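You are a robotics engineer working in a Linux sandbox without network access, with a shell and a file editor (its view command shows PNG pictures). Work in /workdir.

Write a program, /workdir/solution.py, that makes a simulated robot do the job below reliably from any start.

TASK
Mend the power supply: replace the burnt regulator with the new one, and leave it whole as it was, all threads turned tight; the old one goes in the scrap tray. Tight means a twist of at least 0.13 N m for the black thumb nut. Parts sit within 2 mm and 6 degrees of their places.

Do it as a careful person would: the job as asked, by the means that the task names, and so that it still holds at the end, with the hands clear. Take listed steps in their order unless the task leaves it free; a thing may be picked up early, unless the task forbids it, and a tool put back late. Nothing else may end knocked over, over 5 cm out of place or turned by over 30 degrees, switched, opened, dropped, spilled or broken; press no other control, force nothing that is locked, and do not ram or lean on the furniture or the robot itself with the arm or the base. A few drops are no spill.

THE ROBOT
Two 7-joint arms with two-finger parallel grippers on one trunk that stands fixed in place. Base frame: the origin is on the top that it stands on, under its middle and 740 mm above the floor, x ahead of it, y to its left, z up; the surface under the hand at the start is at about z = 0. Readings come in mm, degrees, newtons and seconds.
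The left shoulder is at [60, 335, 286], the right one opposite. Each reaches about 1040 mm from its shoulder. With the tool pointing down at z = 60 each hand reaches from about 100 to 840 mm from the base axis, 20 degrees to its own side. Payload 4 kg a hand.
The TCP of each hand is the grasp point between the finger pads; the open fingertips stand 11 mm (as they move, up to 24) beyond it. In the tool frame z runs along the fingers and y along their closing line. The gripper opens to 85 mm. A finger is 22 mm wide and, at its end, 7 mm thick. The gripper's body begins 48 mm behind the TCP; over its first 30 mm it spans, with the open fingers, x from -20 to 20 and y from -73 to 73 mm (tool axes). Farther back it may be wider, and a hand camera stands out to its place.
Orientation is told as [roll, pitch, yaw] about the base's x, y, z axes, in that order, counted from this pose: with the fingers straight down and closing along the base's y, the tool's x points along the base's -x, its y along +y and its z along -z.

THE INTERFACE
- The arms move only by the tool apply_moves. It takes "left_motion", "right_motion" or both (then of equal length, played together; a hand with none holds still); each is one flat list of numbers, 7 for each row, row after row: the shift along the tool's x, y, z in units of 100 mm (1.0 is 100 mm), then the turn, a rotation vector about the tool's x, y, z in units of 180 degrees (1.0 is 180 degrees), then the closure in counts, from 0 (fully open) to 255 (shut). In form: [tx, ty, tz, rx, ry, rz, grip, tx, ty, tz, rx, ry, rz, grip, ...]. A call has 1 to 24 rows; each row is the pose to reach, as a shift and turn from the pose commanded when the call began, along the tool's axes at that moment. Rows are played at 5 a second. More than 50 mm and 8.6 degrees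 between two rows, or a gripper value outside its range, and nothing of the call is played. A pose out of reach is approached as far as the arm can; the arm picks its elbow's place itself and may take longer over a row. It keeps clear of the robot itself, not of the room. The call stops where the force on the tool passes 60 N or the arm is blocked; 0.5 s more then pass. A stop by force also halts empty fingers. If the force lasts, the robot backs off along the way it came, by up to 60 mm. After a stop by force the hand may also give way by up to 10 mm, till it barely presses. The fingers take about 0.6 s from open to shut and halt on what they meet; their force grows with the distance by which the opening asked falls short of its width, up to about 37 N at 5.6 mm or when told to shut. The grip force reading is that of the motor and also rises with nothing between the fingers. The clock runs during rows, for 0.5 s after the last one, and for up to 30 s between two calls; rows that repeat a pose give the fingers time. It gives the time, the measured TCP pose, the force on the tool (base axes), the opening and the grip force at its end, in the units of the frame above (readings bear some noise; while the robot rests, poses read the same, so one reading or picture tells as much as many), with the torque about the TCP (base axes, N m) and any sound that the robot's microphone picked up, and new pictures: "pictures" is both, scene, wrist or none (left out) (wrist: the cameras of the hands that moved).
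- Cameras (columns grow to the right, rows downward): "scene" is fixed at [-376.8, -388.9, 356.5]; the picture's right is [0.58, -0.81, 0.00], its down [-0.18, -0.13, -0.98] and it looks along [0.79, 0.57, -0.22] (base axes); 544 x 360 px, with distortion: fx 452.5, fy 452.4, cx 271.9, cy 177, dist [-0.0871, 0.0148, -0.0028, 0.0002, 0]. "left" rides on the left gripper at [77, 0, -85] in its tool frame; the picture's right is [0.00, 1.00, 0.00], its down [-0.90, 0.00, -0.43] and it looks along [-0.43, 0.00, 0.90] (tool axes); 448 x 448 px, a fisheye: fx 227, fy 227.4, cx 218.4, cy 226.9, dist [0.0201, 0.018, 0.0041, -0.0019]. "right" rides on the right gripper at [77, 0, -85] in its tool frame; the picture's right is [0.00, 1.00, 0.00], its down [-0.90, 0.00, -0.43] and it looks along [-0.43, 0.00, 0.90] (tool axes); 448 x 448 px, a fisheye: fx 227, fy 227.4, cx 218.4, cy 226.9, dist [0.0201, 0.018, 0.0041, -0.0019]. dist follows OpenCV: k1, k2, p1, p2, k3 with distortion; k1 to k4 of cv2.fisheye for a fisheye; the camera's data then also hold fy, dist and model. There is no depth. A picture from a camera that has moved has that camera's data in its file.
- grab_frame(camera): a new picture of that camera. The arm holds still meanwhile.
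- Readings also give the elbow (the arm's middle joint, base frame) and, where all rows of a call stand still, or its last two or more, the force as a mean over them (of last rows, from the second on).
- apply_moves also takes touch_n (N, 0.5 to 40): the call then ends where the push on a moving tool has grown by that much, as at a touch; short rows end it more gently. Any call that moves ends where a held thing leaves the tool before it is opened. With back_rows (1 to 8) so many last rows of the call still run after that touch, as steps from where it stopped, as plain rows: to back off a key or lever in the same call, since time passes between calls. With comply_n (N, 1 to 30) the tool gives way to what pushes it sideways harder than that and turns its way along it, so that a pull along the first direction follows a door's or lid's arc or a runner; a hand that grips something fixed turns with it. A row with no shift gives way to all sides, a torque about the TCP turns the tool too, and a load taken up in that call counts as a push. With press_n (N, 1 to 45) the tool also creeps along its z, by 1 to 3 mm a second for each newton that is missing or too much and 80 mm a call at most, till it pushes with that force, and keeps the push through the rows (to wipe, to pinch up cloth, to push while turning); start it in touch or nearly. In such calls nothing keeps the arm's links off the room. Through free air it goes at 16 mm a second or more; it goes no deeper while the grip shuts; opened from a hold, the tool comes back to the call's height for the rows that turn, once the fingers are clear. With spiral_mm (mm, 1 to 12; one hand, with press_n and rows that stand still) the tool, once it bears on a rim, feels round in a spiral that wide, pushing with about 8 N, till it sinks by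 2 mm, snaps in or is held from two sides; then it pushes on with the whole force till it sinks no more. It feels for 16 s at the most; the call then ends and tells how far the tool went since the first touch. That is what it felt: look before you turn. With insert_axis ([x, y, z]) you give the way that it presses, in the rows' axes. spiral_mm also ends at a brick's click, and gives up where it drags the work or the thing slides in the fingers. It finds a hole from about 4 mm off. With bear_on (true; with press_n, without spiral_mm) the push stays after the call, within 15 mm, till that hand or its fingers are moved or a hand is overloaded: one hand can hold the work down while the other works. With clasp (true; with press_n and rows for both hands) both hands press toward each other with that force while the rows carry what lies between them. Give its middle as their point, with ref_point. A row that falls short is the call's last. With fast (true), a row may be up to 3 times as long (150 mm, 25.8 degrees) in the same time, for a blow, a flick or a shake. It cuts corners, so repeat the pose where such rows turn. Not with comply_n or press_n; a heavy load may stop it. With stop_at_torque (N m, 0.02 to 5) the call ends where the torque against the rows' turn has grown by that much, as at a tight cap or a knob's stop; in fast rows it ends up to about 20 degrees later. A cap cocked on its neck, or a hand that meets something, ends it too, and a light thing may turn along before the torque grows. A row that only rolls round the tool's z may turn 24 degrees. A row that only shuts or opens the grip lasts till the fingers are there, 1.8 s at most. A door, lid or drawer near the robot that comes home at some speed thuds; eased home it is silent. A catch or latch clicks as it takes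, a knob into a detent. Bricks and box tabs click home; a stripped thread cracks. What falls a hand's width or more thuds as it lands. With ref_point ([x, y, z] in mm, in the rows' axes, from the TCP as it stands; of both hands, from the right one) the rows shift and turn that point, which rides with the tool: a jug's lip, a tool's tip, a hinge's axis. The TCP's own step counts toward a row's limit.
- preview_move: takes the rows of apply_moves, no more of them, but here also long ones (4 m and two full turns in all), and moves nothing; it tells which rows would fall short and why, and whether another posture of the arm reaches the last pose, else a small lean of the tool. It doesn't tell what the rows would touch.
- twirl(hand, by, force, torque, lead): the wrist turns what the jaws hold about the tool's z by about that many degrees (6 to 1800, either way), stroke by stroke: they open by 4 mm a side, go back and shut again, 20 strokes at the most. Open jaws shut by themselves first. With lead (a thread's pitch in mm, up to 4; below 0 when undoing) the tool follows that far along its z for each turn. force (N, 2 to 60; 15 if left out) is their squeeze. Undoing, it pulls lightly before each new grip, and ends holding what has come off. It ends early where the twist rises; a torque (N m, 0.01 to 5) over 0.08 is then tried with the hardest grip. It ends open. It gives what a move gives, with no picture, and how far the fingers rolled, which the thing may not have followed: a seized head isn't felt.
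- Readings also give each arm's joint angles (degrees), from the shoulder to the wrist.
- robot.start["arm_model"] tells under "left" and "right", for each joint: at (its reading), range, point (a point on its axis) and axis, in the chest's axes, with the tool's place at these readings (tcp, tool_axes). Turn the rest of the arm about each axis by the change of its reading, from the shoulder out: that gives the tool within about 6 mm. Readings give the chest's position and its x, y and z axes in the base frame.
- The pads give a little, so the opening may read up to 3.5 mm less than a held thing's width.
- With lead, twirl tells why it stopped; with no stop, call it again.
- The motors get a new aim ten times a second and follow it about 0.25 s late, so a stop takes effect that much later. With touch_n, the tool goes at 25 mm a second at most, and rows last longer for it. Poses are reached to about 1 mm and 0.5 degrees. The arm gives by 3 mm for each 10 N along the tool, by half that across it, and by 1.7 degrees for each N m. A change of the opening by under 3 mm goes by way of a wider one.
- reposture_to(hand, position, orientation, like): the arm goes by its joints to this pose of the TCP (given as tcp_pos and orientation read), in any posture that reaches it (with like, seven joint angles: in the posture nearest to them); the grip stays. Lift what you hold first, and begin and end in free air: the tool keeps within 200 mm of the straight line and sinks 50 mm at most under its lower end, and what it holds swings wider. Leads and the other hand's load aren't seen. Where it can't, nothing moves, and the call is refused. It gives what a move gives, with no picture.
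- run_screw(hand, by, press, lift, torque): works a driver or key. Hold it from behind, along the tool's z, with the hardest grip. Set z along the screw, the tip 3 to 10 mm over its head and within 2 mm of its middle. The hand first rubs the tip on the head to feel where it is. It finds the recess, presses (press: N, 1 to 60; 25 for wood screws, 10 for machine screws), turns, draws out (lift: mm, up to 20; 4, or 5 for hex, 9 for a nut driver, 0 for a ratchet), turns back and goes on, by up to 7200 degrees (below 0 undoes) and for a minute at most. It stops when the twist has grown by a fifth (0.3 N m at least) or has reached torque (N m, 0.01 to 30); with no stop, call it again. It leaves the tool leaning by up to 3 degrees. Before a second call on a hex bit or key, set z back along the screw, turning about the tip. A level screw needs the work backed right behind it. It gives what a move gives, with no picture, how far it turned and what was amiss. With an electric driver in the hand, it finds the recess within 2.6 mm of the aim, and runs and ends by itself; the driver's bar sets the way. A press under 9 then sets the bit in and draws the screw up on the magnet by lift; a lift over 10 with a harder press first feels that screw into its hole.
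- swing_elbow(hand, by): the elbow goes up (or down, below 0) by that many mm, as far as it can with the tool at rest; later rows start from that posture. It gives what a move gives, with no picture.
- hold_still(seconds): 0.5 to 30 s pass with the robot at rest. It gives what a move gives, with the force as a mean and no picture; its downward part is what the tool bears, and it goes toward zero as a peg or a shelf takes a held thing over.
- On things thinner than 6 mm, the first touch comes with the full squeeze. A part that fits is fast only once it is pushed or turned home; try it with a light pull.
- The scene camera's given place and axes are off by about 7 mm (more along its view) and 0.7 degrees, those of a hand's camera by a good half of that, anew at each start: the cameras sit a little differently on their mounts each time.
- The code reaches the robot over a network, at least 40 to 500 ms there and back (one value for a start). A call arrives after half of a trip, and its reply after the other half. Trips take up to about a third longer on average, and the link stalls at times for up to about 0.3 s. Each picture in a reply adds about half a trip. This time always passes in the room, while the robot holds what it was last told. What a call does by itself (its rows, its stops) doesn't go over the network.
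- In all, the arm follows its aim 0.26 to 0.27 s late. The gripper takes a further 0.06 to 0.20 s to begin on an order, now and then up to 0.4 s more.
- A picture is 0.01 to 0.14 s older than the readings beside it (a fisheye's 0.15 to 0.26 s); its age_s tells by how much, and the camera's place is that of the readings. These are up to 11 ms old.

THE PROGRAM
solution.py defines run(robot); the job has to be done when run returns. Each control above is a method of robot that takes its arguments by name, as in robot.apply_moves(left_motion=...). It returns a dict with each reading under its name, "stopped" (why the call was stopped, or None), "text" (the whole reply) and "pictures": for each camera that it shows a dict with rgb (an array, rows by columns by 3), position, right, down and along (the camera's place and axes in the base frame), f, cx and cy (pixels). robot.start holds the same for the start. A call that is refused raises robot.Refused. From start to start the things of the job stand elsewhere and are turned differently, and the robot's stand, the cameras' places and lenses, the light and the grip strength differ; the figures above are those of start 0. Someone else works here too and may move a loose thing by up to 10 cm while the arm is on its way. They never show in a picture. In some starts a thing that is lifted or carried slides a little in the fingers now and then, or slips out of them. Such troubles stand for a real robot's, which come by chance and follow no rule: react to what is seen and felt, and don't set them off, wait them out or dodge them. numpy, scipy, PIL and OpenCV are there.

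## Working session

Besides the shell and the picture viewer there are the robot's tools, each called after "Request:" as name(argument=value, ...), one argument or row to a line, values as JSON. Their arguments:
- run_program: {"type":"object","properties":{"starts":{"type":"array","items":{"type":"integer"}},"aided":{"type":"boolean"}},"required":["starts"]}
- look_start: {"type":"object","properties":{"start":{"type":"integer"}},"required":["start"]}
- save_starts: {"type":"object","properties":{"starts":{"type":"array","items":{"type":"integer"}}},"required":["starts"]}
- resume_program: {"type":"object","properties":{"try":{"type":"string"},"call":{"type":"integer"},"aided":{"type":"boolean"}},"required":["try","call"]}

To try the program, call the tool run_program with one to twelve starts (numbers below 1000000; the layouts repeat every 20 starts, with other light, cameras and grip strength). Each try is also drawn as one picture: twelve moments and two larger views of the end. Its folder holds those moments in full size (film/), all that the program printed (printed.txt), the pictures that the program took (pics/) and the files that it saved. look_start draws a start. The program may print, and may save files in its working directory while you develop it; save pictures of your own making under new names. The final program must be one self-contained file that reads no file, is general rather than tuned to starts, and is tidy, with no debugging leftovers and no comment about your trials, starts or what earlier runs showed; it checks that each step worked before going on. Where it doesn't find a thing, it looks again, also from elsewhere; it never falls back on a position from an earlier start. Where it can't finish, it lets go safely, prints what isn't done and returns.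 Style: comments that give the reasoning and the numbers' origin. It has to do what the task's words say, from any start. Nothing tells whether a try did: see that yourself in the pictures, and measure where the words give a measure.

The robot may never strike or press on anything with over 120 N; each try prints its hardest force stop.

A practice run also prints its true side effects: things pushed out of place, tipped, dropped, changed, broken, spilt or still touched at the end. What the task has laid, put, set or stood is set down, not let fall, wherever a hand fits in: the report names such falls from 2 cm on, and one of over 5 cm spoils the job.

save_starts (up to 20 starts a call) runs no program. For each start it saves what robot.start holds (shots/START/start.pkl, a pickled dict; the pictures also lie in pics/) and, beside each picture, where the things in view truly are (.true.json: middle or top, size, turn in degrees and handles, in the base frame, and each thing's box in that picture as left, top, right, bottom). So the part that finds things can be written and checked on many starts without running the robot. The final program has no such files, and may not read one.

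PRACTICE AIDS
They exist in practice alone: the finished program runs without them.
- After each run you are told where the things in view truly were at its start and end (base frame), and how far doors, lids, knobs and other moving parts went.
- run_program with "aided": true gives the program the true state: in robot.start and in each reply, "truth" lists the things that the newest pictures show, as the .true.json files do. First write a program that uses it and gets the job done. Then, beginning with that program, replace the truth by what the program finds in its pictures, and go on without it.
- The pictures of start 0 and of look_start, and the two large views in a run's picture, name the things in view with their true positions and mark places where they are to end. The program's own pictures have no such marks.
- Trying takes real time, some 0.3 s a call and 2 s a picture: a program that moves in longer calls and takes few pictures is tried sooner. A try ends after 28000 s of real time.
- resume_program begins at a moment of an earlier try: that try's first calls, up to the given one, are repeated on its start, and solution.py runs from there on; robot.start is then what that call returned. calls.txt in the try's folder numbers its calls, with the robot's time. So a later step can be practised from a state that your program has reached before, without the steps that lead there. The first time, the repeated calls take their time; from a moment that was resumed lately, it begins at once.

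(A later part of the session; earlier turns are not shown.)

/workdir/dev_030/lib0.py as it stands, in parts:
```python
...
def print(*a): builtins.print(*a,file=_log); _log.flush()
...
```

Request:
run_program(
  starts=[169,175,176,177,178,179,180,181,182,183,184,185],
  aided=false,
)

```text
start 169: the program ran to its end; ended at 1169 s after 765 calls; force stops 0; side effects: none; picture: runs/031_start169/film.png
truly, at the start (base frame, mm): power supply case middle [304.0, -57.0, 55.0], turned 10.0 degrees; regulator middle [71.0, -80.0, 7.0], turned -17.0 degrees; supply cover middle [303.0, -51.0, 84.0], turned 10.0 degrees; black thumb nut middle [252.0, -61.0, 109.0], turned 10.0 degrees; black thumb nut middle [354.0, -42.0, 109.0], turned 10.0 degrees; scrap tray top [16.0, 160.0, 4.0], turned 90.0 degrees
truly, at the end (base frame, mm): power supply case middle [303.0, -58.0, 55.0], turned 10.0 degrees; supply cover middle [302.0, -51.0, 84.0], turned 10.0 degrees; black thumb nut middle [251.0, -61.0, 109.0], turned 171.0 degrees; black thumb nut middle [353.0, -42.0, 109.0], turned 159.0 degrees; burnt regulator middle [15.0, 155.0, 11.0], turned 89.0 degrees; scrap tray top [16.0, 160.0, 4.0], turned 90.0 degrees; scrap tray middle [16.0, 160.0, 13.0], turned 90.0 degrees
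truly, parts that move: tool box lid turns from 0 (shut) to 105 (open) degrees: -0 at the start, -0 to -0 on the way, -0 at the end
Trying again: the new regulator needs another look.
Trying again: the new regulator slipped out.
Done: the new regulator is in, the supply is closed, and the burnt one is in the scrap tray.

start 175: the program ran to its end; ended at 1082 s after 580 calls; force stops 0; side effects: none; picture: runs/031_start175/film.png
truly, at the start (base frame, mm): power supply case middle [384.0, 237.0, 55.0], turned -110.0 degrees; regulator middle [311.0, 10.0, 7.0], turned -171.0 degrees; supply cover middle [389.0, 235.0, 84.0], turned -110.0 degrees; black thumb nut middle [407.0, 284.0, 109.0], turned -110.0 degrees; black thumb nut middle [372.0, 186.0, 109.0], turned -110.0 degrees; scrap tray top [384.0, -110.0, 4.0], turned -90.0 degrees; oscilloscope time knob middle [626.0, 539.0, 115.0], turned to 0.0 degrees (shut 0.0, open 270.0); oscilloscope scale knob middle [624.0, 581.0, 115.0], turned to 0.0 degrees (shut 0.0, open 270.0); oscilloscope level knob middle [625.0, 561.0, 72.0], turned to 0.0 degrees (shut 0.0, open 270.0); scrap tray middle [384.0, -110.0, 13.0], turned -90.0 degrees; fifth socket switch middle [806.0, 485.0, 337.0], turned to -7.0 degrees (shut -7.0, open 7.0); sixth socket switch middle [806.0, 455.0, 337.0], turned to 7.0 degrees (shut -7.0, open 7.0); oscilloscope middle [694.0, 670.0, 80.0], turned -87.0 degrees; power supply leaflet middle [657.0, 145.0, 133.0], turned -93.0 degrees
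truly, at the end (base frame, mm): power supply case middle [382.0, 237.0, 55.0], turned -109.0 degrees; supply cover middle [388.0, 235.0, 84.0], turned -109.0 degrees; black thumb nut middle [405.0, 284.0, 109.0], turned -84.0 degrees; black thumb nut middle [371.0, 186.0, 109.0], turned 44.0 degrees; burnt regulator middle [384.0, -110.0, 11.0], turned -180.0 degrees; scrap tray top [384.0, -110.0, 4.0], turned -90.0 degrees; power supply leaflet middle [657.0, 145.0, 133.0], turned -93.0 degrees; oscilloscope time knob middle [626.0, 539.0, 115.0], turned to 0.0 degrees (shut 0.0, open 270.0); oscilloscope scale knob middle [624.0, 581.0, 115.0], turned to 0.0 degrees (shut 0.0, open 270.0); oscilloscope level knob middle [625.0, 561.0, 72.0], turned to 0.0 degrees (shut 0.0, open 270.0); sixth socket switch middle [806.0, 455.0, 337.0], turned to 7.0 degrees (shut -7.0, open 7.0)
truly, parts that move: oscilloscope time knob turns from 0 (shut) to 270 (open) degrees: 0 at the start, 0 to 0 on the way, 0 at the end; oscilloscope scale knob turns from 0 (shut) to 270 (open) degrees: 0 at the start, 0 to 0 on the way, 0 at the end; oscilloscope level knob turns from 0 (shut) to 270 (open) degrees: 0 at the start, 0 to 0 on the way, 0 at the end; fifth socket switch turns from -7 (shut) to 7 (open) degrees: -7 at the start, -7 to -7 on the way, -7 at the end; sixth socket switch turns from -7 (shut) to 7 (open) degrees: 7 at the start, 7 to 7 on the way, 7 at the end; tool box lid turns from 0 (shut) to 105 (open) degrees: -0 at the start, -0 to -0 on the way, -0 at the end
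Done: the new regulator is in, the supply is closed, and the burnt one is in the scrap tray.

start 176: the program ran to its end; ended at 1046 s after 600 calls; force stops 0; side effects: none; picture: runs/031_start176/film.png
truly, at the start (base frame, mm): power supply case middle [320.0, 191.0, 55.0], turned -79.0 degrees; regulator middle [119.0, 54.0, 7.0], turned -97.0 degrees; supply cover middle [326.0, 193.0, 84.0], turned -79.0 degrees; black thumb nut middle [316.0, 244.0, 109.0], turned -79.0 degrees; black thumb nut middle [336.0, 142.0, 109.0], turned -79.0 degrees; scrap tray top [384.0, -110.0, 4.0], turned -90.0 degrees; oscilloscope time knob middle [626.0, 539.0, 115.0], turned to 0.0 degrees (shut 0.0, open 270.0); oscilloscope scale knob middle [624.0, 581.0, 115.0], turned to 0.0 degrees (shut 0.0, open 270.0); oscilloscope level knob middle [625.0, 561.0, 72.0], turned to 0.0 degrees (shut 0.0, open 270.0); scrap tray middle [384.0, -110.0, 13.0], turned -90.0 degrees; oscilloscope middle [694.0, 670.0, 80.0], turned -87.0 degrees; power supply leaflet middle [651.0, 160.0, 133.0], turned -90.0 degrees
truly, at the end (base frame, mm): power supply case middle [320.0, 191.0, 55.0], turned -79.0 degrees; regulator middle [326.0, 192.0, 55.0], turned -78.0 degrees; supply cover middle [326.0, 192.0, 84.0], turned -79.0 degrees; black thumb nut middle [315.0, 243.0, 109.0], turned -55.0 degrees; black thumb nut middle [336.0, 141.0, 109.0], turned 159.0 degrees; burnt regulator middle [387.0, -109.0, 11.0], turned -135.0 degrees; scrap tray top [384.0, -110.0, 4.0], turned -90.0 degrees; power supply leaflet middle [651.0, 160.0, 133.0], turned -90.0 degrees; oscilloscope scale knob middle [624.0, 581.0, 115.0], turned to 0.0 degrees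 (shut 0.0, open 270.0); oscilloscope time knob middle [626.0, 539.0, 115.0], turned to 0.0 degrees (shut 0.0, open 270.0); oscilloscope level knob middle [625.0, 561.0, 72.0], turned to 0.0 degrees (shut 0.0, open 270.0)
truly, parts that move: oscilloscope time knob turns from 0 (shut) to 270 (open) degrees: 0 at the start, 0 to 0 on the way, 0 at the end; oscilloscope scale knob turns from 0 (shut) to 270 (open) degrees: 0 at the start, 0 to 0 on the way, 0 at the end; oscilloscope level knob turns from 0 (shut) to 270 (open) degrees: 0 at the start, 0 to 0 on the way, 0 at the end; tool box lid turns from 0 (shut) to 105 (open) degrees: -0 at the start, -0 to -0 on the way, -0 at the end
Done: the new regulator is in, the supply is closed, and the burnt one is in the scrap tray.

start 177: the program ran to its end; ended at 1155 s after 646 calls; force stops 0; side effects: none; picture: runs/031_start177/film.png
truly, at the start (base frame, mm): power supply case middle [230.0, 174.0, 55.0], turned -162.0 degrees; regulator middle [400.0, 36.0, 7.0], turned -35.0 degrees; supply cover middle [232.0, 168.0, 84.0], turned -162.0 degrees; black thumb nut middle [282.0, 184.0, 109.0], turned -162.0 degrees; black thumb nut middle [183.0, 152.0, 109.0], turned -162.0 degrees; scrap tray top [434.0, -160.0, 4.0], turned -90.0 degrees; oscilloscope time knob middle [676.0, 489.0, 115.0], turned to 0.0 degrees (shut 0.0, open 270.0); oscilloscope scale knob middle [674.0, 531.0, 115.0], turned to 0.0 degrees (shut 0.0, open 270.0); power supply leaflet middle [574.0, 172.0, 133.0], turned -86.0 degrees; oscilloscope level knob middle [675.0, 511.0, 72.0], turned to 0.0 degrees (shut 0.0, open 270.0); scrap tray middle [434.0, -160.0, 13.0], turned -90.0 degrees;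 oscilloscope middle [744.0, 620.0, 80.0], turned -87.0 degrees; oscilloscope power button middle [669.0, 741.0, 19.0], slid to -0.0 (shut 0.0, open 2.0)
truly, at the end (base frame, mm): power supply case middle [231.0, 174.0, 55.0], turned -162.0 degrees; regulator middle [232.0, 168.0, 55.0], turned -162.0 degrees; supply cover middle [233.0, 168.0, 84.0], turned -161.0 degrees; black thumb nut middle [282.0, 185.0, 109.0], turned 173.0 degrees; black thumb nut middle [183.0, 152.0, 109.0], turned -115.0 degrees; burnt regulator middle [435.0, -158.0, 11.0], turned -135.0 degrees; scrap tray top [434.0, -160.0, 4.0], turned -90.0 degrees; power supply leaflet middle [574.0, 172.0, 133.0], turned -86.0 degrees; oscilloscope scale knob middle [674.0, 531.0, 115.0], turned to 0.0 degrees (shut 0.0, open 270.0); oscilloscope time knob middle [676.0, 489.0, 115.0], turned to 0.0 degrees (shut 0.0, open 270.0)
truly, parts that move: oscilloscope time knob turns from 0 (shut) to 270 (open) degrees: 0 at the start, 0 to 0 on the way, 0 at the end; oscilloscope scale knob turns from 0 (shut) to 270 (open) degrees: 0 at the start, 0 to 0 on the way, 0 at the end; oscilloscope level knob turns from 0 (shut) to 270 (open) degrees: 0 at the start, 0 to 0 on the way, 0 at the end; oscilloscope power button slides from 0 (shut) to 2 (open) mm: -0 at the start, -0 to -0 on the way, -0 at the end; tool box lid turns from 0 (shut) to 105 (open) degrees: -0 at the start, -0 to -0 on the way, -0 at the end
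Trying again: the fan has moved.
Trying again: the fan was not where it was last seen.
Done: the new regulator is in, the supply is closed, and the burnt one is in the scrap tray.

start 178: the program ran to its end; ended at 1144 s after 669 calls; force stops 0; side effects: none; picture: runs/031_start178/film.png
truly, at the start (base frame, mm): power supply case middle [216.0, 98.0, 55.0], turned -125.0 degrees; regulator middle [117.0, -113.0, 7.0], turned -24.0 degrees; supply cover middle [221.0, 95.0, 84.0], turned -125.0 degrees; black thumb nut middle [251.0, 137.0, 109.0], turned -125.0 degrees; black thumb nut middle [191.0, 52.0, 109.0], turned -125.0 degrees; scrap tray top [267.0, -104.0, 4.0], turned -90.0 degrees; oscilloscope time knob middle [576.0, 489.0, 115.0], turned to 0.0 degrees (shut 0.0, open 270.0); power supply leaflet middle [565.0, 135.0, 133.0], turned -100.0 degrees; tool box lid middle [613.0, -380.0, 167.0], turned to -0.0 degrees (shut 0.0, open 105.0); oscilloscope scale knob middle [574.0, 531.0, 115.0], turned to 0.0 degrees (shut 0.0, open 270.0); sixth socket switch middle [756.0, 405.0, 337.0], turned to 7.0 degrees (shut -7.0, open 7.0); fifth socket switch middle [756.0, 435.0, 337.0], turned to -7.0 degrees (shut -7.0, open 7.0); oscilloscope level knob middle [575.0, 511.0, 72.0], turned to 0.0 degrees (shut 0.0, open 270.0); tool box middle [614.0, -380.0, 62.0], turned -92.0 degrees; scrap tray middle [267.0, -104.0, 13.0], turned -90.0 degrees; oscilloscope middle [644.0, 620.0, 80.0], turned -87.0 degrees
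truly, at the end (base frame, mm): power supply case middle [217.0, 98.0, 55.0], turned -125.0 degrees; regulator middle [222.0, 94.0, 55.0], turned -125.0 degrees; supply cover middle [222.0, 94.0, 84.0], turned -125.0 degrees; black thumb nut middle [252.0, 137.0, 109.0], turned -45.0 degrees; black thumb nut middle [192.0, 52.0, 109.0], turned -126.0 degrees; burnt regulator middle [267.0, -103.0, 11.0], turned -135.0 degrees; scrap tray top [267.0, -104.0, 4.0], turned -90.0 degrees; oscilloscope scale knob middle [574.0, 531.0, 115.0], turned to 0.0 degrees (shut 0.0, open 270.0); power supply leaflet middle [565.0, 135.0, 133.0], turned -100.0 degrees; oscilloscope time knob middle [576.0, 489.0, 115.0], turned to 0.0 degrees (shut 0.0, open 270.0); scrap tray middle [267.0, -104.0, 13.0], turned -90.0 degrees; oscilloscope level knob middle [575.0, 511.0, 72.0], turned to 0.0 degrees (shut 0.0, open 270.0); oscilloscope middle [644.0, 620.0, 80.0], turned -87.0 degrees
truly, parts that move: oscilloscope time knob turns from 0 (shut) to 270 (open) degrees: 0 at the start, 0 to 0 on the way, 0 at the end; tool box lid turns from 0 (shut) to 105 (open) degrees: -0 at the start, -0 to -0 on the way, -0 at the end; oscilloscope scale knob turns from 0 (shut) to 270 (open) degrees: 0 at the start, 0 to 0 on the way, 0 at the end; sixth socket switch turns from -7 (shut) to 7 (open) degrees: 7 at the start, 7 to 7 on the way, 7 at the end; fifth socket switch turns from -7 (shut) to 7 (open) degrees: -7 at the start, -7 to -7 on the way, -7 at the end; oscilloscope level knob turns from 0 (shut) to 270 (open) degrees: 0 at the start, 0 to 0 on the way, 0 at the end
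Trying again: the cover slipped out.
Trying again: the second nut slipped out.
Done: the new regulator is in, the supply is closed, and the burnt one is in the scrap tray.

start 179: the program ran to its end; ended at 1077 s after 598 calls; force stops 0; side effects: none; picture: runs/031_start179/film.png
truly, at the start (base frame, mm): power supply case middle [275.0, 260.0, 55.0], turned -141.0 degrees; regulator middle [416.0, 75.0, 7.0], turned -11.0 degrees; supply cover middle [279.0, 255.0, 84.0], turned -141.0 degrees; black thumb nut middle [320.0, 288.0, 109.0], turned -141.0 degrees; black thumb nut middle [239.0, 223.0, 109.0], turned -141.0 degrees; scrap tray top [265.0, -79.0, 4.0], turned -79.0 degrees; scrap tray middle [265.0, -79.0, 13.0], turned -79.0 degrees; oscilloscope scale knob middle [674.0, 581.0, 115.0], turned to 0.0 degrees (shut 0.0, open 270.0); oscilloscope time knob middle [676.0, 539.0, 115.0], turned to 0.0 degrees (shut 0.0, open 270.0); power supply leaflet middle [591.0, 241.0, 133.0], turned -89.0 degrees; oscilloscope level knob middle [675.0, 561.0, 72.0], turned to 0.0 degrees (shut 0.0, open 270.0)
truly, at the end (base frame, mm): power supply case middle [276.0, 259.0, 55.0], turned -141.0 degrees; regulator middle [280.0, 254.0, 55.0], turned -141.0 degrees; supply cover middle [280.0, 254.0, 84.0], turned -141.0 degrees; black thumb nut middle [320.0, 287.0, 109.0], turned -120.0 degrees; black thumb nut middle [240.0, 221.0, 109.0], turned -119.0 degrees; burnt regulator middle [268.0, -79.0, 11.0], turned -124.0 degrees; scrap tray top [265.0, -79.0, 4.0], turned -79.0 degrees; power supply leaflet middle [591.0, 241.0, 133.0], turned -89.0 degrees; oscilloscope scale knob middle [674.0, 581.0, 115.0], turned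 to 0.0 degrees (shut 0.0, open 270.0); scrap tray middle [265.0, -79.0, 13.0], turned -79.0 degrees; oscilloscope time knob middle [676.0, 539.0, 115.0], turned to 0.0 degrees (shut 0.0, open 270.0)
truly, parts that move: oscilloscope scale knob turns from 0 (shut) to 270 (open) degrees: 0 at the start, 0 to 0 on the way, 0 at the end; oscilloscope time knob turns from 0 (shut) to 270 (open) degrees: 0 at the start, 0 to 0 on the way, 0 at the end; oscilloscope level knob turns from 0 (shut) to 270 (open) degrees: 0 at the start, 0 to 0 on the way, 0 at the end; tool box lid turns from 0 (shut) to 105 (open) degrees: -0 at the start, -0 to -0 on the way, -0 at the end
Done: the new regulator is in, the supply is closed, and the burnt one is in the scrap tray.

start 180: the program ran to its end; ended at 1243 s after 716 calls; force stops 0; side effects: none; picture: runs/031_start180/film.png
truly, at the start (base frame, mm): power supply case middle [285.0, 149.0, 55.0], turned -100.0 degrees; regulator middle [160.0, 57.0, 7.0], turned 171.0 degrees; supply cover middle [290.0, 148.0, 84.0], turned -100.0 degrees; black thumb nut middle [299.0, 199.0, 109.0], turned -100.0 degrees; black thumb nut middle [282.0, 96.0, 109.0], turned -100.0 degrees; scrap tray top [307.0, -84.0, 4.0], turned -44.0 degrees; oscilloscope time knob middle [576.0, 489.0, 115.0], turned to 0.0 degrees (shut 0.0, open 270.0); oscilloscope scale knob middle [574.0, 531.0, 115.0], turned to 0.0 degrees (shut 0.0, open 270.0); oscilloscope level knob middle [575.0, 511.0, 72.0], turned to 0.0 degrees (shut 0.0, open 270.0); sixth socket switch middle [756.0, 405.0, 337.0], turned to 7.0 degrees (shut -7.0, open 7.0); fifth socket switch middle [756.0, 435.0, 337.0], turned to -7.0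 degrees (shut -7.0, open 7.0); power supply leaflet middle [565.0, 116.0, 133.0], turned -93.0 degrees; oscilloscope middle [644.0, 620.0, 80.0], turned -87.0 degrees; scrap tray middle [307.0, -84.0, 13.0], turned -44.0 degrees; tool box lid middle [613.0, -380.0, 167.0], turned to -0.0 degrees (shut 0.0, open 105.0)
truly, at the end (base frame, mm): power supply case middle [283.0, 149.0, 55.0], turned -100.0 degrees; regulator middle [289.0, 148.0, 55.0], turned -100.0 degrees; supply cover middle [289.0, 148.0, 84.0], turned -100.0 degrees; black thumb nut middle [298.0, 199.0, 109.0], turned 50.0 degrees; black thumb nut middle [280.0, 97.0, 109.0], turned 72.0 degrees; burnt regulator middle [309.0, -82.0, 11.0], turned -134.0 degrees; scrap tray top [307.0, -84.0, 4.0], turned -44.0 degrees; power supply leaflet middle [565.0, 116.0, 133.0], turned -93.0 degrees; oscilloscope scale knob middle [574.0, 531.0, 115.0], turned to 0.0 degrees (shut 0.0, open 270.0); oscilloscope time knob middle [576.0, 489.0, 115.0], turned to 0.0 degrees (shut 0.0, open 270.0); oscilloscope level knob middle [575.0, 511.0, 72.0], turned to 0.0 degrees (shut 0.0, open 270.0); scrap tray middle [307.0, -84.0, 13.0], turned -44.0 degrees; oscilloscope middle [644.0, 620.0, 80.0], turned -87.0 degrees
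truly, parts that move: oscilloscope time knob turns from 0 (shut) to 270 (open) degrees: 0 at the start, 0 to 0 on the way, 0 at the end; oscilloscope scale knob turns from 0 (shut) to 270 (open) degrees: 0 at the start, 0 to 0 on the way, 0 at the end; oscilloscope level knob turns from 0 (shut) to 270 (open) degrees: 0 at the start, 0 to 0 on the way, 0 at the end; sixth socket switch turns from -7 (shut) to 7 (open) degrees: 7 at the start, 7 to 7 on the way, 7 at the end; fifth socket switch turns from -7 (shut) to 7 (open) degrees: -7 at the start, -7 to -7 on the way, -7 at the end; tool box lid turns from 0 (shut) to 105 (open) degrees: -0 at the start, -0 to -0 on the way, -0 at the end
Trying again: the cover slipped out.
Trying again: the hand fell short of its goal.
Trying again: the first nut has moved.
Trying again: the first nut was not where it was last seen.
Done: the new regulator is in, the supply is closed, and the burnt one is in the scrap tray.

start 181: the program ran to its end; ended at 953 s after 613 calls; force stops 0; side effects: none; picture: runs/031_start181/film.png
truly, at the start (base frame, mm): power supply case middle [274.0, 233.0, 55.0], turned -92.0 degrees; regulator middle [354.0, 48.0, 7.0], turned -39.0 degrees; supply cover middle [280.0, 233.0, 84.0], turned -92.0 degrees; black thumb nut middle [282.0, 285.0, 109.0], turned -92.0 degrees; black thumb nut middle [278.0, 181.0, 109.0], turned -92.0 degrees; scrap tray top [434.0, -160.0, 4.0], turned -90.0 degrees; power supply leaflet middle [537.0, 183.0, 133.0], turned -88.0 degrees; oscilloscope scale knob middle [674.0, 531.0, 115.0], turned to 0.0 degrees (shut 0.0, open 270.0); oscilloscope time knob middle [676.0, 489.0, 115.0], turned to 0.0 degrees (shut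 0.0, open 270.0); scrap tray middle [434.0, -160.0, 13.0], turned -90.0 degrees; oscilloscope level knob middle [675.0, 511.0, 72.0], turned to 0.0 degrees (shut 0.0, open 270.0); oscilloscope middle [744.0, 620.0, 80.0], turned -87.0 degrees; oscilloscope power button middle [669.0, 741.0, 19.0], slid to -0.0 (shut 0.0, open 2.0)
truly, at the end (base frame, mm): power supply case middle [273.0, 232.0, 55.0], turned -92.0 degrees; regulator middle [279.0, 232.0, 55.0], turned -92.0 degrees; supply cover middle [279.0, 232.0, 84.0], turned -92.0 degrees; black thumb nut middle [281.0, 284.0, 109.0], turned -29.0 degrees; black thumb nut middle [277.0, 180.0, 109.0], turned 36.0 degrees; burnt regulator middle [435.0, -161.0, 11.0], turned -135.0 degrees; scrap tray top [434.0, -160.0, 4.0], turned -90.0 degrees; power supply leaflet middle [537.0, 183.0, 133.0], turned -88.0 degrees; oscilloscope scale knob middle [674.0, 531.0, 115.0], turned to 0.0 degrees (shut 0.0, open 270.0); oscilloscope time knob middle [676.0, 489.0, 115.0], turned to 0.0 degrees (shut 0.0, open 270.0)
truly, parts that move: oscilloscope scale knob turns from 0 (shut) to 270 (open) degrees: 0 at the start, 0 to 0 on the way, 0 at the end; oscilloscope time knob turns from 0 (shut) to 270 (open) degrees: 0 at the start, 0 to 0 on the way, 0 at the end; oscilloscope level knob turns from 0 (shut) to 270 (open) degrees: 0 at the start, 0 to 0 on the way, 0 at the end; oscilloscope power button slides from 0 (shut) to 2 (open) mm: -0 at the start, -0 to -0 on the way, -0 at the end; tool box lid turns from 0 (shut) to 105 (open) degrees: -0 at the start, -0 to -0 on the way, -0 at the end
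Done: the new regulator is in, the supply is closed, and the burnt one is in the scrap tray.

start 182: the program ran to its end; ended at 985 s after 606 calls; force stops 0; side effects: none; picture: runs/031_start182/film.png
truly, at the start (base frame, mm): power supply case middle [327.0, 224.0, 55.0], turned -47.0 degrees; regulator middle [281.0, -35.0, 7.0], turned -12.0 degrees; supply cover middle [332.0, 228.0, 84.0], turned -47.0 degrees; black thumb nut middle [296.0, 266.0, 109.0], turned -47.0 degrees; black thumb nut middle [367.0, 190.0, 109.0], turned -47.0 degrees; scrap tray top [384.0, -60.0, 4.0], turned -90.0 degrees; oscilloscope scale knob middle [624.0, 631.0, 115.0], turned to 0.0 degrees (shut 0.0, open 270.0); oscilloscope time knob middle [626.0, 589.0, 115.0], turned to 0.0 degrees (shut 0.0, open 270.0); oscilloscope level knob middle [625.0, 611.0, 72.0], turned to 0.0 degrees (shut 0.0, open 270.0); scrap tray middle [384.0, -60.0, 13.0], turned -90.0 degrees; oscilloscope middle [694.0, 720.0, 80.0], turned -87.0 degrees; oscilloscope power button middle [619.0, 841.0, 19.0], slid to -0.0 (shut 0.0, open 2.0); power supply leaflet middle [647.0, 189.0, 133.0], turned -90.0 degrees; fifth socket switch middle [806.0, 535.0, 337.0], turned to -7.0 degrees (shut -7.0, open 7.0); tool box lid middle [663.0, -280.0, 167.0], turned to -0.0 degrees (shut 0.0, open 105.0)
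truly, at the end (base frame, mm): power supply case middle [328.0, 223.0, 55.0], turned -47.0 degrees; regulator middle [332.0, 227.0, 55.0], turned -47.0 degrees; supply cover middle [332.0, 227.0, 84.0], turned -47.0 degrees; black thumb nut middle [296.0, 265.0, 109.0], turned 107.0 degrees; black thumb nut middle [368.0, 189.0, 109.0], turned 43.0 degrees; burnt regulator middle [386.0, -59.0, 11.0], turned -135.0 degrees; scrap tray top [384.0, -60.0, 4.0], turned -90.0 degrees; oscilloscope time knob middle [626.0, 589.0, 115.0], turned to 0.0 degrees (shut 0.0, open 270.0); oscilloscope scale knob middle [624.0, 631.0, 115.0], turned to 0.0 degrees (shut 0.0, open 270.0); power supply leaflet middle [647.0, 189.0, 133.0], turned -90.0 degrees; oscilloscope level knob middle [625.0, 611.0, 72.0], turned to 0.0 degrees (shut 0.0, open 270.0); scrap tray middle [384.0, -60.0, 13.0], turned -90.0 degrees
truly, parts that move: oscilloscope scale knob turns from 0 (shut) to 270 (open) degrees: 0 at the start, 0 to 0 on the way, 0 at the end; oscilloscope time knob turns from 0 (shut) to 270 (open) degrees: 0 at the start, 0 to 0 on the way, 0 at the end; oscilloscope level knob turns from 0 (shut) to 270 (open) degrees: 0 at the start, 0 to 0 on the way, 0 at the end; oscilloscope power button slides from 0 (shut) to 2 (open) mm: -0 at the start, -0 to -0 on the way, -0 at the end; fifth socket switch turns from -7 (shut) to 7 (open) degrees: -7 at the start, -7 to -7 on the way, -7 at the end; tool box lid turns from 0 (shut) to 105 (open) degrees: -0 at the start, -0 to -0 on the way, -0 at the end
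Trying again: the cover was not where it was last seen.
Done: the new regulator is in, the supply is closed, and the burnt one is in the scrap tray.

start 183: the program ran to its end; ended at 1030 s after 594 calls; force stops 0; side effects: none; picture: runs/031_start183/film.png
truly, at the start (base frame, mm): power supply case middle [235.0, 141.0, 55.0], turned -119.0 degrees; regulator middle [264.0, -29.0, 7.0], turned -117.0 degrees; supply cover middle [241.0, 138.0, 84.0], turned -119.0 degrees; black thumb nut middle [266.0, 184.0, 109.0], turned -119.0 degrees; black thumb nut middle [215.0, 93.0, 109.0], turned -119.0 degrees; scrap tray top [384.0, -160.0, 4.0], turned -90.0 degrees; oscilloscope time knob middle [626.0, 489.0, 115.0], turned to 0.0 degrees (shut 0.0, open 270.0); scrap tray middle [384.0, -160.0, 13.0], turned -90.0 degrees; power supply leaflet middle [625.0, 53.0, 133.0], turned -88.0 degrees; oscilloscope scale knob middle [624.0, 531.0, 115.0], turned to 0.0 degrees (shut 0.0, open 270.0); oscilloscope level knob middle [625.0, 511.0, 72.0], turned to 0.0 degrees (shut 0.0, open 270.0)
truly, at the end (base frame, mm): power supply case middle [235.0, 141.0, 55.0], turned -119.0 degrees; regulator middle [240.0, 138.0, 55.0], turned -119.0 degrees; supply cover middle [240.0, 138.0, 84.0], turned -119.0 degrees; black thumb nut middle [265.0, 184.0, 109.0], turned 22.0 degrees; black thumb nut middle [215.0, 93.0, 109.0], turned 3.0 degrees; burnt regulator middle [385.0, -159.0, 11.0], turned -135.0 degrees; scrap tray top [384.0, -160.0, 4.0], turned -90.0 degrees; power supply leaflet middle [625.0, 53.0, 133.0], turned -88.0 degrees
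truly, parts that move: oscilloscope time knob turns from 0 (shut) to 270 (open) degrees: 0 at the start, 0 to 0 on the way, 0 at the end; oscilloscope scale knob turns from 0 (shut) to 270 (open) degrees: 0 at the start, 0 to 0 on the way, 0 at the end; oscilloscope level knob turns from 0 (shut) to 270 (open) degrees: 0 at the start, 0 to 0 on the way, 0 at the end; tool box lid turns from 0 (shut) to 105 (open) degrees: -0 at the start, -0 to -0 on the way, -0 at the end
Done: the new regulator is in, the supply is closed, and the burnt one is in the scrap tray.

start 184: the program ran to its end; ended at 968 s after 606 calls; force stops 0; side effects: none; picture: runs/031_start184/film.png
truly, at the start (base frame, mm): power supply case middle [284.0, 233.0, 55.0], turned -114.0 degrees; regulator middle [194.0, -42.0, 7.0], turned 133.0 degrees; supply cover middle [290.0, 230.0, 84.0], turned -114.0 degrees; black thumb nut middle [311.0, 278.0, 109.0], turned -114.0 degrees; black thumb nut middle [269.0, 183.0, 109.0], turned -114.0 degrees; scrap tray top [352.0, 27.0, 4.0], turned -170.0 degrees; scrap tray middle [352.0, 27.0, 13.0], turned -170.0 degrees; power supply leaflet middle [577.0, 4.0, 133.0], turned -91.0 degrees; oscilloscope scale knob middle [674.0, 481.0, 115.0], turned to 0.0 degrees (shut 0.0, open 270.0); oscilloscope time knob middle [676.0, 439.0, 115.0], turned to 0.0 degrees (shut 0.0, open 270.0); oscilloscope level knob middle [675.0, 461.0, 72.0], turned to 0.0 degrees (shut 0.0, open 270.0)
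truly, at the end (base frame, mm): power supply case middle [285.0, 233.0, 55.0], turned -113.0 degrees; regulator middle [290.0, 231.0, 55.0], turned -113.0 degrees; supply cover middle [291.0, 230.0, 84.0], turned -113.0 degrees; black thumb nut middle [311.0, 278.0, 109.0], turned 32.0 degrees; black thumb nut middle [270.0, 182.0, 109.0], turned 44.0 degrees; burnt regulator middle [353.0, 29.0, 11.0], turned -124.0 degrees; scrap tray top [352.0, 27.0, 4.0], turned -170.0 degrees; scrap tray middle [352.0, 27.0, 13.0], turned -170.0 degrees; power supply leaflet middle [577.0, 4.0, 133.0], turned -91.0 degrees; oscilloscope time knob middle [676.0, 439.0, 115.0], turned to 0.0 degrees (shut 0.0, open 270.0); oscilloscope scale knob middle [674.0, 481.0, 115.0], turned to 0.0 degrees (shut 0.0, open 270.0)
truly, parts that move: oscilloscope scale knob turns from 0 (shut) to 270 (open) degrees: 0 at the start, 0 to 0 on the way, 0 at the end; oscilloscope time knob turns from 0 (shut) to 270 (open) degrees: 0 at the start, 0 to 0 on the way, 0 at the end; oscilloscope level knob turns from 0 (shut) to 270 (open) degrees: 0 at the start, 0 to 0 on the way, 0 at the end; tool box lid turns from 0 (shut) to 105 (open) degrees: -0 at the start, -0 to -0 on the way, -0 at the end
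Done: the new regulator is in, the supply is closed, and the burnt one is in the scrap tray.

start 185: the program ran to its end; ended at 1042 s after 605 calls; force stops 0; side effects: none; picture: runs/031_start185/film.png
truly, at the start (base frame, mm): power supply case middle [445.0, 241.0, 55.0], turned -76.0 degrees; regulator middle [279.0, -47.0, 7.0], turned 174.0 degrees; supply cover middle [450.0, 243.0, 84.0], turned -76.0 degrees; black thumb nut middle [438.0, 293.0, 109.0], turned -76.0 degrees; black thumb nut middle [463.0, 192.0, 109.0], turned -76.0 degrees; scrap tray top [413.0, -37.0, 4.0], turned 170.0 degrees; scrap tray middle [413.0, -37.0, 13.0], turned 170.0 degrees; oscilloscope time knob middle [676.0, 539.0, 115.0], turned to 0.0 degrees (shut 0.0, open 270.0); oscilloscope scale knob middle [674.0, 581.0, 115.0], turned to 0.0 degrees (shut 0.0, open 270.0); oscilloscope level knob middle [675.0, 561.0, 72.0], turned to 0.0 degrees (shut 0.0, open 270.0); power supply leaflet middle [684.0, 161.0, 133.0], turned -82.0 degrees
truly, at the end (base frame, mm): power supply case middle [445.0, 243.0, 55.0], turned -77.0 degrees; supply cover middle [451.0, 245.0, 84.0], turned -77.0 degrees; black thumb nut middle [439.0, 295.0, 109.0], turned -38.0 degrees; black thumb nut middle [463.0, 194.0, 109.0], turned 1.0 degrees; burnt regulator middle [415.0, -38.0, 11.0], turned -55.0 degrees; scrap tray top [413.0, -37.0, 4.0], turned 170.0 degrees; power supply leaflet middle [684.0, 161.0, 133.0], turned -82.0 degrees; oscilloscope time knob middle [676.0, 539.0, 115.0], turned to 0.0 degrees (shut 0.0, open 270.0); oscilloscope scale knob middle [674.0, 581.0, 115.0], turned to 0.0 degrees (shut 0.0, open 270.0); oscilloscope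 level knob middle [675.0, 561.0, 72.0], turned to 0.0 degrees (shut 0.0, open 270.0); scrap tray middle [413.0, -37.0, 13.0], turned 170.0 degrees
truly, parts that move: oscilloscope time knob turns from 0 (shut) to 270 (open) degrees: 0 at the start, 0 to 0 on the way, 0 at the end; oscilloscope scale knob turns from 0 (shut) to 270 (open) degrees: 0 at the start, 0 to 0 on the way, 0 at the end; oscilloscope level knob turns from 0 (shut) to 270 (open) degrees: 0 at the start, 0 to 0 on the way, 0 at the end; tool box lid turns from 0 (shut) to 105 (open) degrees: -0 at the start, -0 to -0 on the way, -0 at the end; oscilloscope power button slides from 0 (shut) to 2 (open) mm: -0 at the start, -0 to -0 on the way, -0 at the end
Done: the new regulator is in, the supply is closed, and the burnt one is in the scrap tray.
```

```bash
cd /workdir; cp solution.py solution_031.py; cmp solution.py runs/031_start175/solution.py && echo same; ls runs/031_start175 runs/031_start175/film; for r in 169 175 185; do echo $r; ls runs/031_start$r/pics | grep png | tr '\n' ' '; echo; done; cat dev/mont.py
```

```text
same
runs/031_start175:
calls.txt
film
film.png
pics
printed.txt
solution.py

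runs/031_start175/film:
00_0s.png
01_42s.png
02_86s.png
03_133s.png
04_190s.png
05_270s.png
06_339s.png
07_476s.png
08_663s.png
09_822s.png
10_966s.png
11_1082s.png
169
000_left.png 000_right.png 000_scene.png 011_right.png 017_right.png 023_right.png 028_right.png 036_right.png 040_right.png 133_right.png 140_right.png 149_right.png 152_right.png 240_right.png 247_right.png 254_right.png 257_right.png 269_right.png 276_right.png 281_right.png 284_right.png 299_right.png 305_right.png 310_right.png 314_right.png 325_right.png 332_right.png 337_right.png 340_right.png 351_right.png 358_right.png 365_right.png 368_right.png 382_right.png 397_left.png 402_left.png 407_left.png 412_left.png 419_left.png 428_left.png 437_left.png 442_left.png 448_left.png 451_left.png 466_left.png 474_left.png 479_left.png 484_left.png 499_left.png 505_left.png 510_left.png 514_left.png 527_left.png 531_left.png 535_left.png 538_left.png 542_left.png 547_left.png 551_left.png 563_left.png 567_left.png 573_left.png 577_left.png 582_left.png 586_left.png 597_left.png 601_left.png 605_left.png 609_left.png 614_left.png 617_left.png 629_left.png 633_left.png 638_left.png 642_left.png 647_left.png 650_left.png 666_left.png 669_left.png 732_left.png 737_left.png 740_left.png 758_left.png 762_left.png 824_left.png 
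175
000_left.png 000_right.png 000_scene.png 012_left.png 018_left.png 024_left.png 030_left.png 037_left.png 041_left.png 129_left.png 136_left.png 143_left.png 146_left.png 226_left.png 232_left.png 238_left.png 241_left.png 251_left.png 258_left.png 263_left.png 266_left.png 277_left.png 284_left.png 290_left.png 293_left.png 303_left.png 309_left.png 314_left.png 317_left.png 331_left.png 338_left.png 343_left.png 346_left.png 357_left.png 361_left.png 366_left.png 369_left.png 373_left.png 378_left.png 381_left.png 393_left.png 397_left.png 402_left.png 406_left.png 413_left.png 416_left.png 428_left.png 431_left.png 436_left.png 440_left.png 445_left.png 448_left.png 459_left.png 464_left.png 468_left.png 472_left.png 477_left.png 480_left.png 494_left.png 497_left.png 555_left.png 560_left.png 563_left.png 575_left.png 578_left.png 634_left.png 
185
000_left.png 000_right.png 000_scene.png 012_left.png 018_left.png 024_left.png 030_left.png 037_left.png 041_left.png 135_left.png 142_left.png 148_left.png 151_left.png 239_left.png 246_left.png 251_left.png 254_left.png 266_left.png 273_left.png 278_left.png 281_left.png 294_left.png 300_left.png 305_left.png 308_left.png 321_left.png 328_left.png 333_left.png 336_left.png 347_left.png 354_left.png 359_left.png 362_left.png 375_left.png 378_left.png 384_left.png 387_left.png 390_left.png 395_left.png 400_left.png 403_left.png 415_left.png 419_left.png 423_left.png 427_left.png 432_left.png 435_left.png 448_left.png 451_left.png 456_left.png 460_left.png 465_left.png 468_left.png 480_left.png 484_left.png 488_left.png 492_left.png 497_left.png 500_left.png 517_left.png 520_left.png 579_left.png 584_left.png 587_left.png 601_left.png 604_left.png 660_left.png 
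import cv2,sys,numpy as np
# usage: mont.py out scale cols files...   (file may be path@x0,y0,x1,y1)
out,sc,cols=sys.argv[1],float(sys.argv[2]),int(sys.argv[3])
ims=[]
for f in sys.argv[4:]:
    c=None
    if '@' in f: f,c=f.split('@'); c=[int(v) for v in c.split(',')]
    im=cv2.imread(f)
    if c: im=im[c[1]:c[3],c[0]:c[2]]
    im=cv2.resize(im,None,fx=sc,fy=sc,interpolation=cv2.INTER_CUBIC if sc>1 else cv2.INTER_AREA)
    cv2.putText(im,f.split('/')[-1][:-4],(3,12),0,0.4,(0,255,255),1)
    ims.append(im)
H=max(i.shape[0] for i in ims);W=max(i.shape[1] for i in ims)
ims=[np.pad(i,((0,H-i.shape[0]),(0,W-i.shape[1]),(0,0))) for i in ims]
while len(ims)%cols: ims.append(np.zeros_like(ims[0]))
cv2.imwrite(out,np.vstack([np.hstack(ims[i:i+cols]) for i in range(0,len(ims),cols)]))
```

View /workdir/runs/031_start175/film.png

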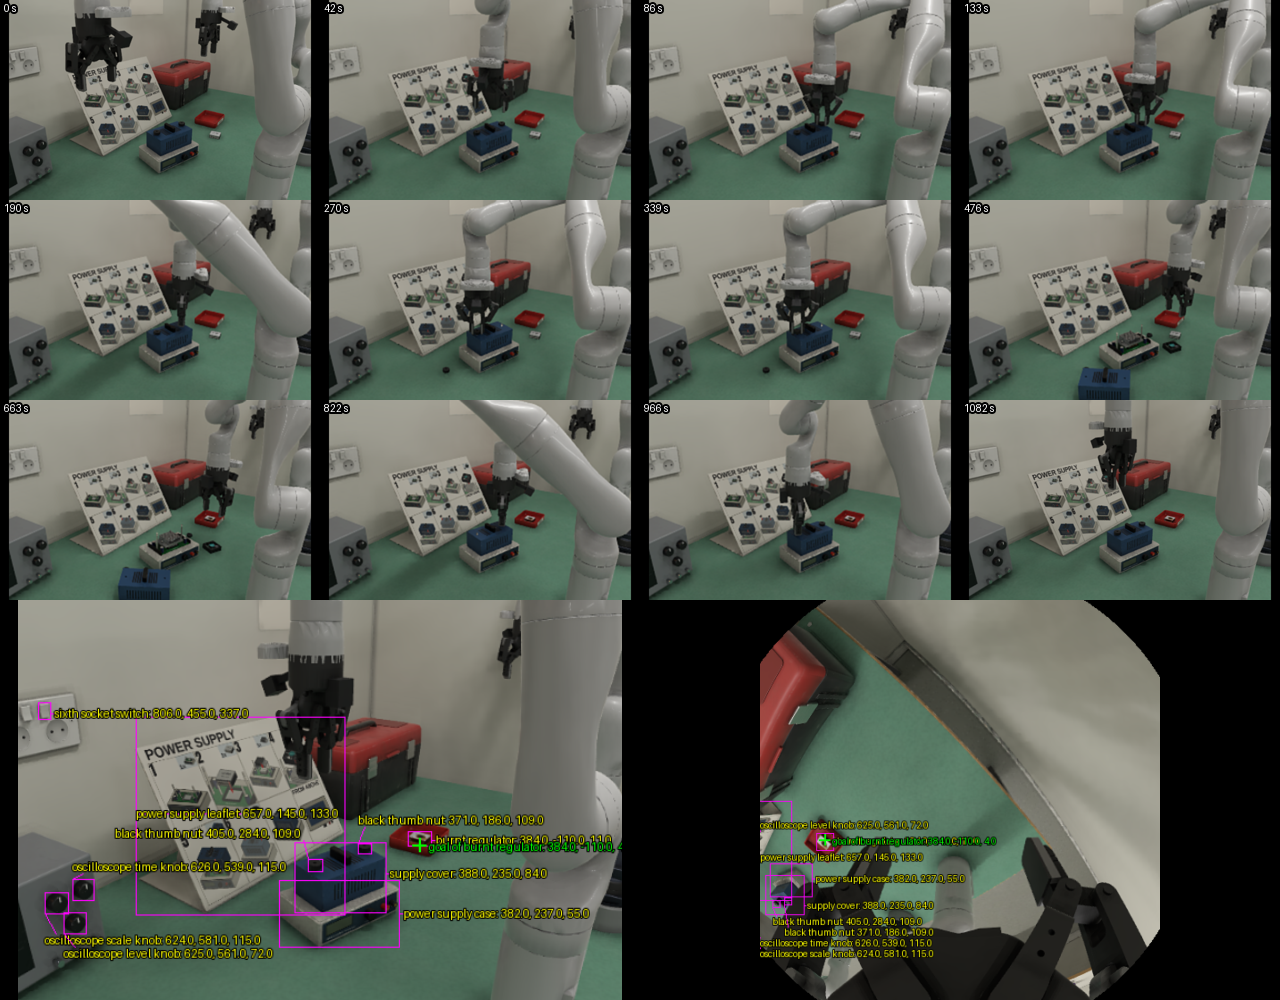

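```bash
cd /workdir/runs; c=@114,90,334,330; f=""; for s in "169 337_right 551_left 586_left" "175 314_left 369_left 406_left" "185 333_left 387_left 427_left"; do set -- $s; for p in $2 $3 $4; do f="$f 031_start$1/pics/$p.png$c"; done; case $1 in 169) p=629;; 175) p=459;; 185) p=480;; esac; f="$f 031_start$1/pics/${p}_left.png@114,30,334,270"; done; python3 ../dev/mont.py ../pics/b.png 1.7 4 $f
```

```text
(no output)
```

View /workdir/pics/b.png

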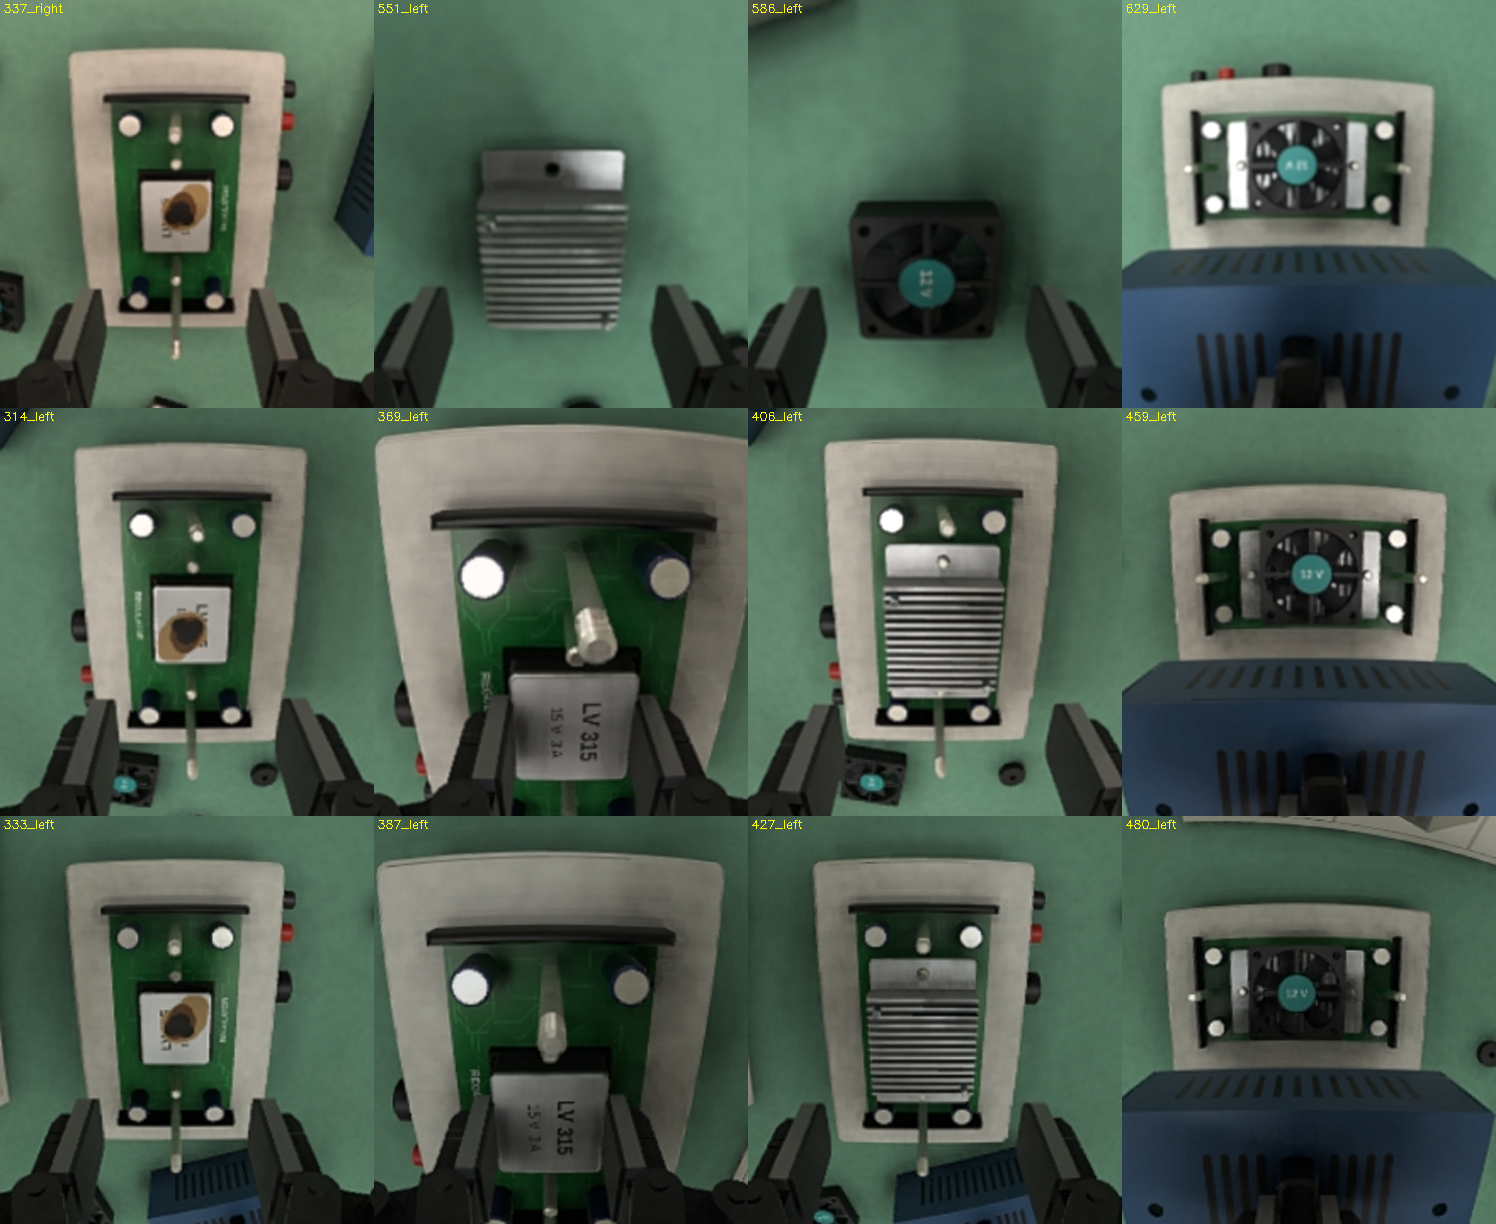

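```bash
cd /workdir/runs; export OMP_NUM_THREADS=1; cat > ../dev/stacks.py <<'E'
import cv2,glob,sys,numpy as np
ims=[]
for r in sorted(glob.glob('/workdir/runs/'+sys.argv[1])):
    best=None
    for f in sorted(glob.glob(r+'/pics/*_[lr]*.png'),key=lambda f:int(f.split('/')[-1].split('_')[0]))[30:]:
        im=cv2.imread(f).astype(float)+5; b,g,rr=im[...,0],im[...,1],im[...,2]
        blue=((b>1.15*g)&(b>1.4*rr))[200:300,130:310].mean(); teal=((g>1.6*rr)&(b>0.9*g)&(b<1.15*g)&(g>70))[95:165,190:250].sum()
        if blue>0.5 and teal>80: best=f
    if best is None: print('none',r); continue
    im=cv2.resize(cv2.imread(best)[60:195,125:315],None,fx=2,fy=2,interpolation=cv2.INTER_CUBIC); cv2.putText(im,r[-3:]+' '+best.split('/')[-1][:3],(3,14),0,0.5,(0,255,255),1); ims.append(im)
for f in sys.argv[2:]:
    im=cv2.resize(cv2.imread(f)[110:380,30:410],None,fx=1,fy=1); cv2.putText(im,f.split('/')[-1][:3],(3,14),0,0.5,(0,255,255),1); ims.append(im)
ims+=[0*ims[0]]*(-len(ims)%4)
cv2.imwrite('/workdir/pics/b.png',np.vstack([np.hstack(ims[i:i+4]) for i in range(0,len(ims),4)]))
E
python3 ../dev/stacks.py '031_*' 031_start169/pics/{535,538,542,547}_left.png
```

```text
none /workdir/runs/031_start179
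```

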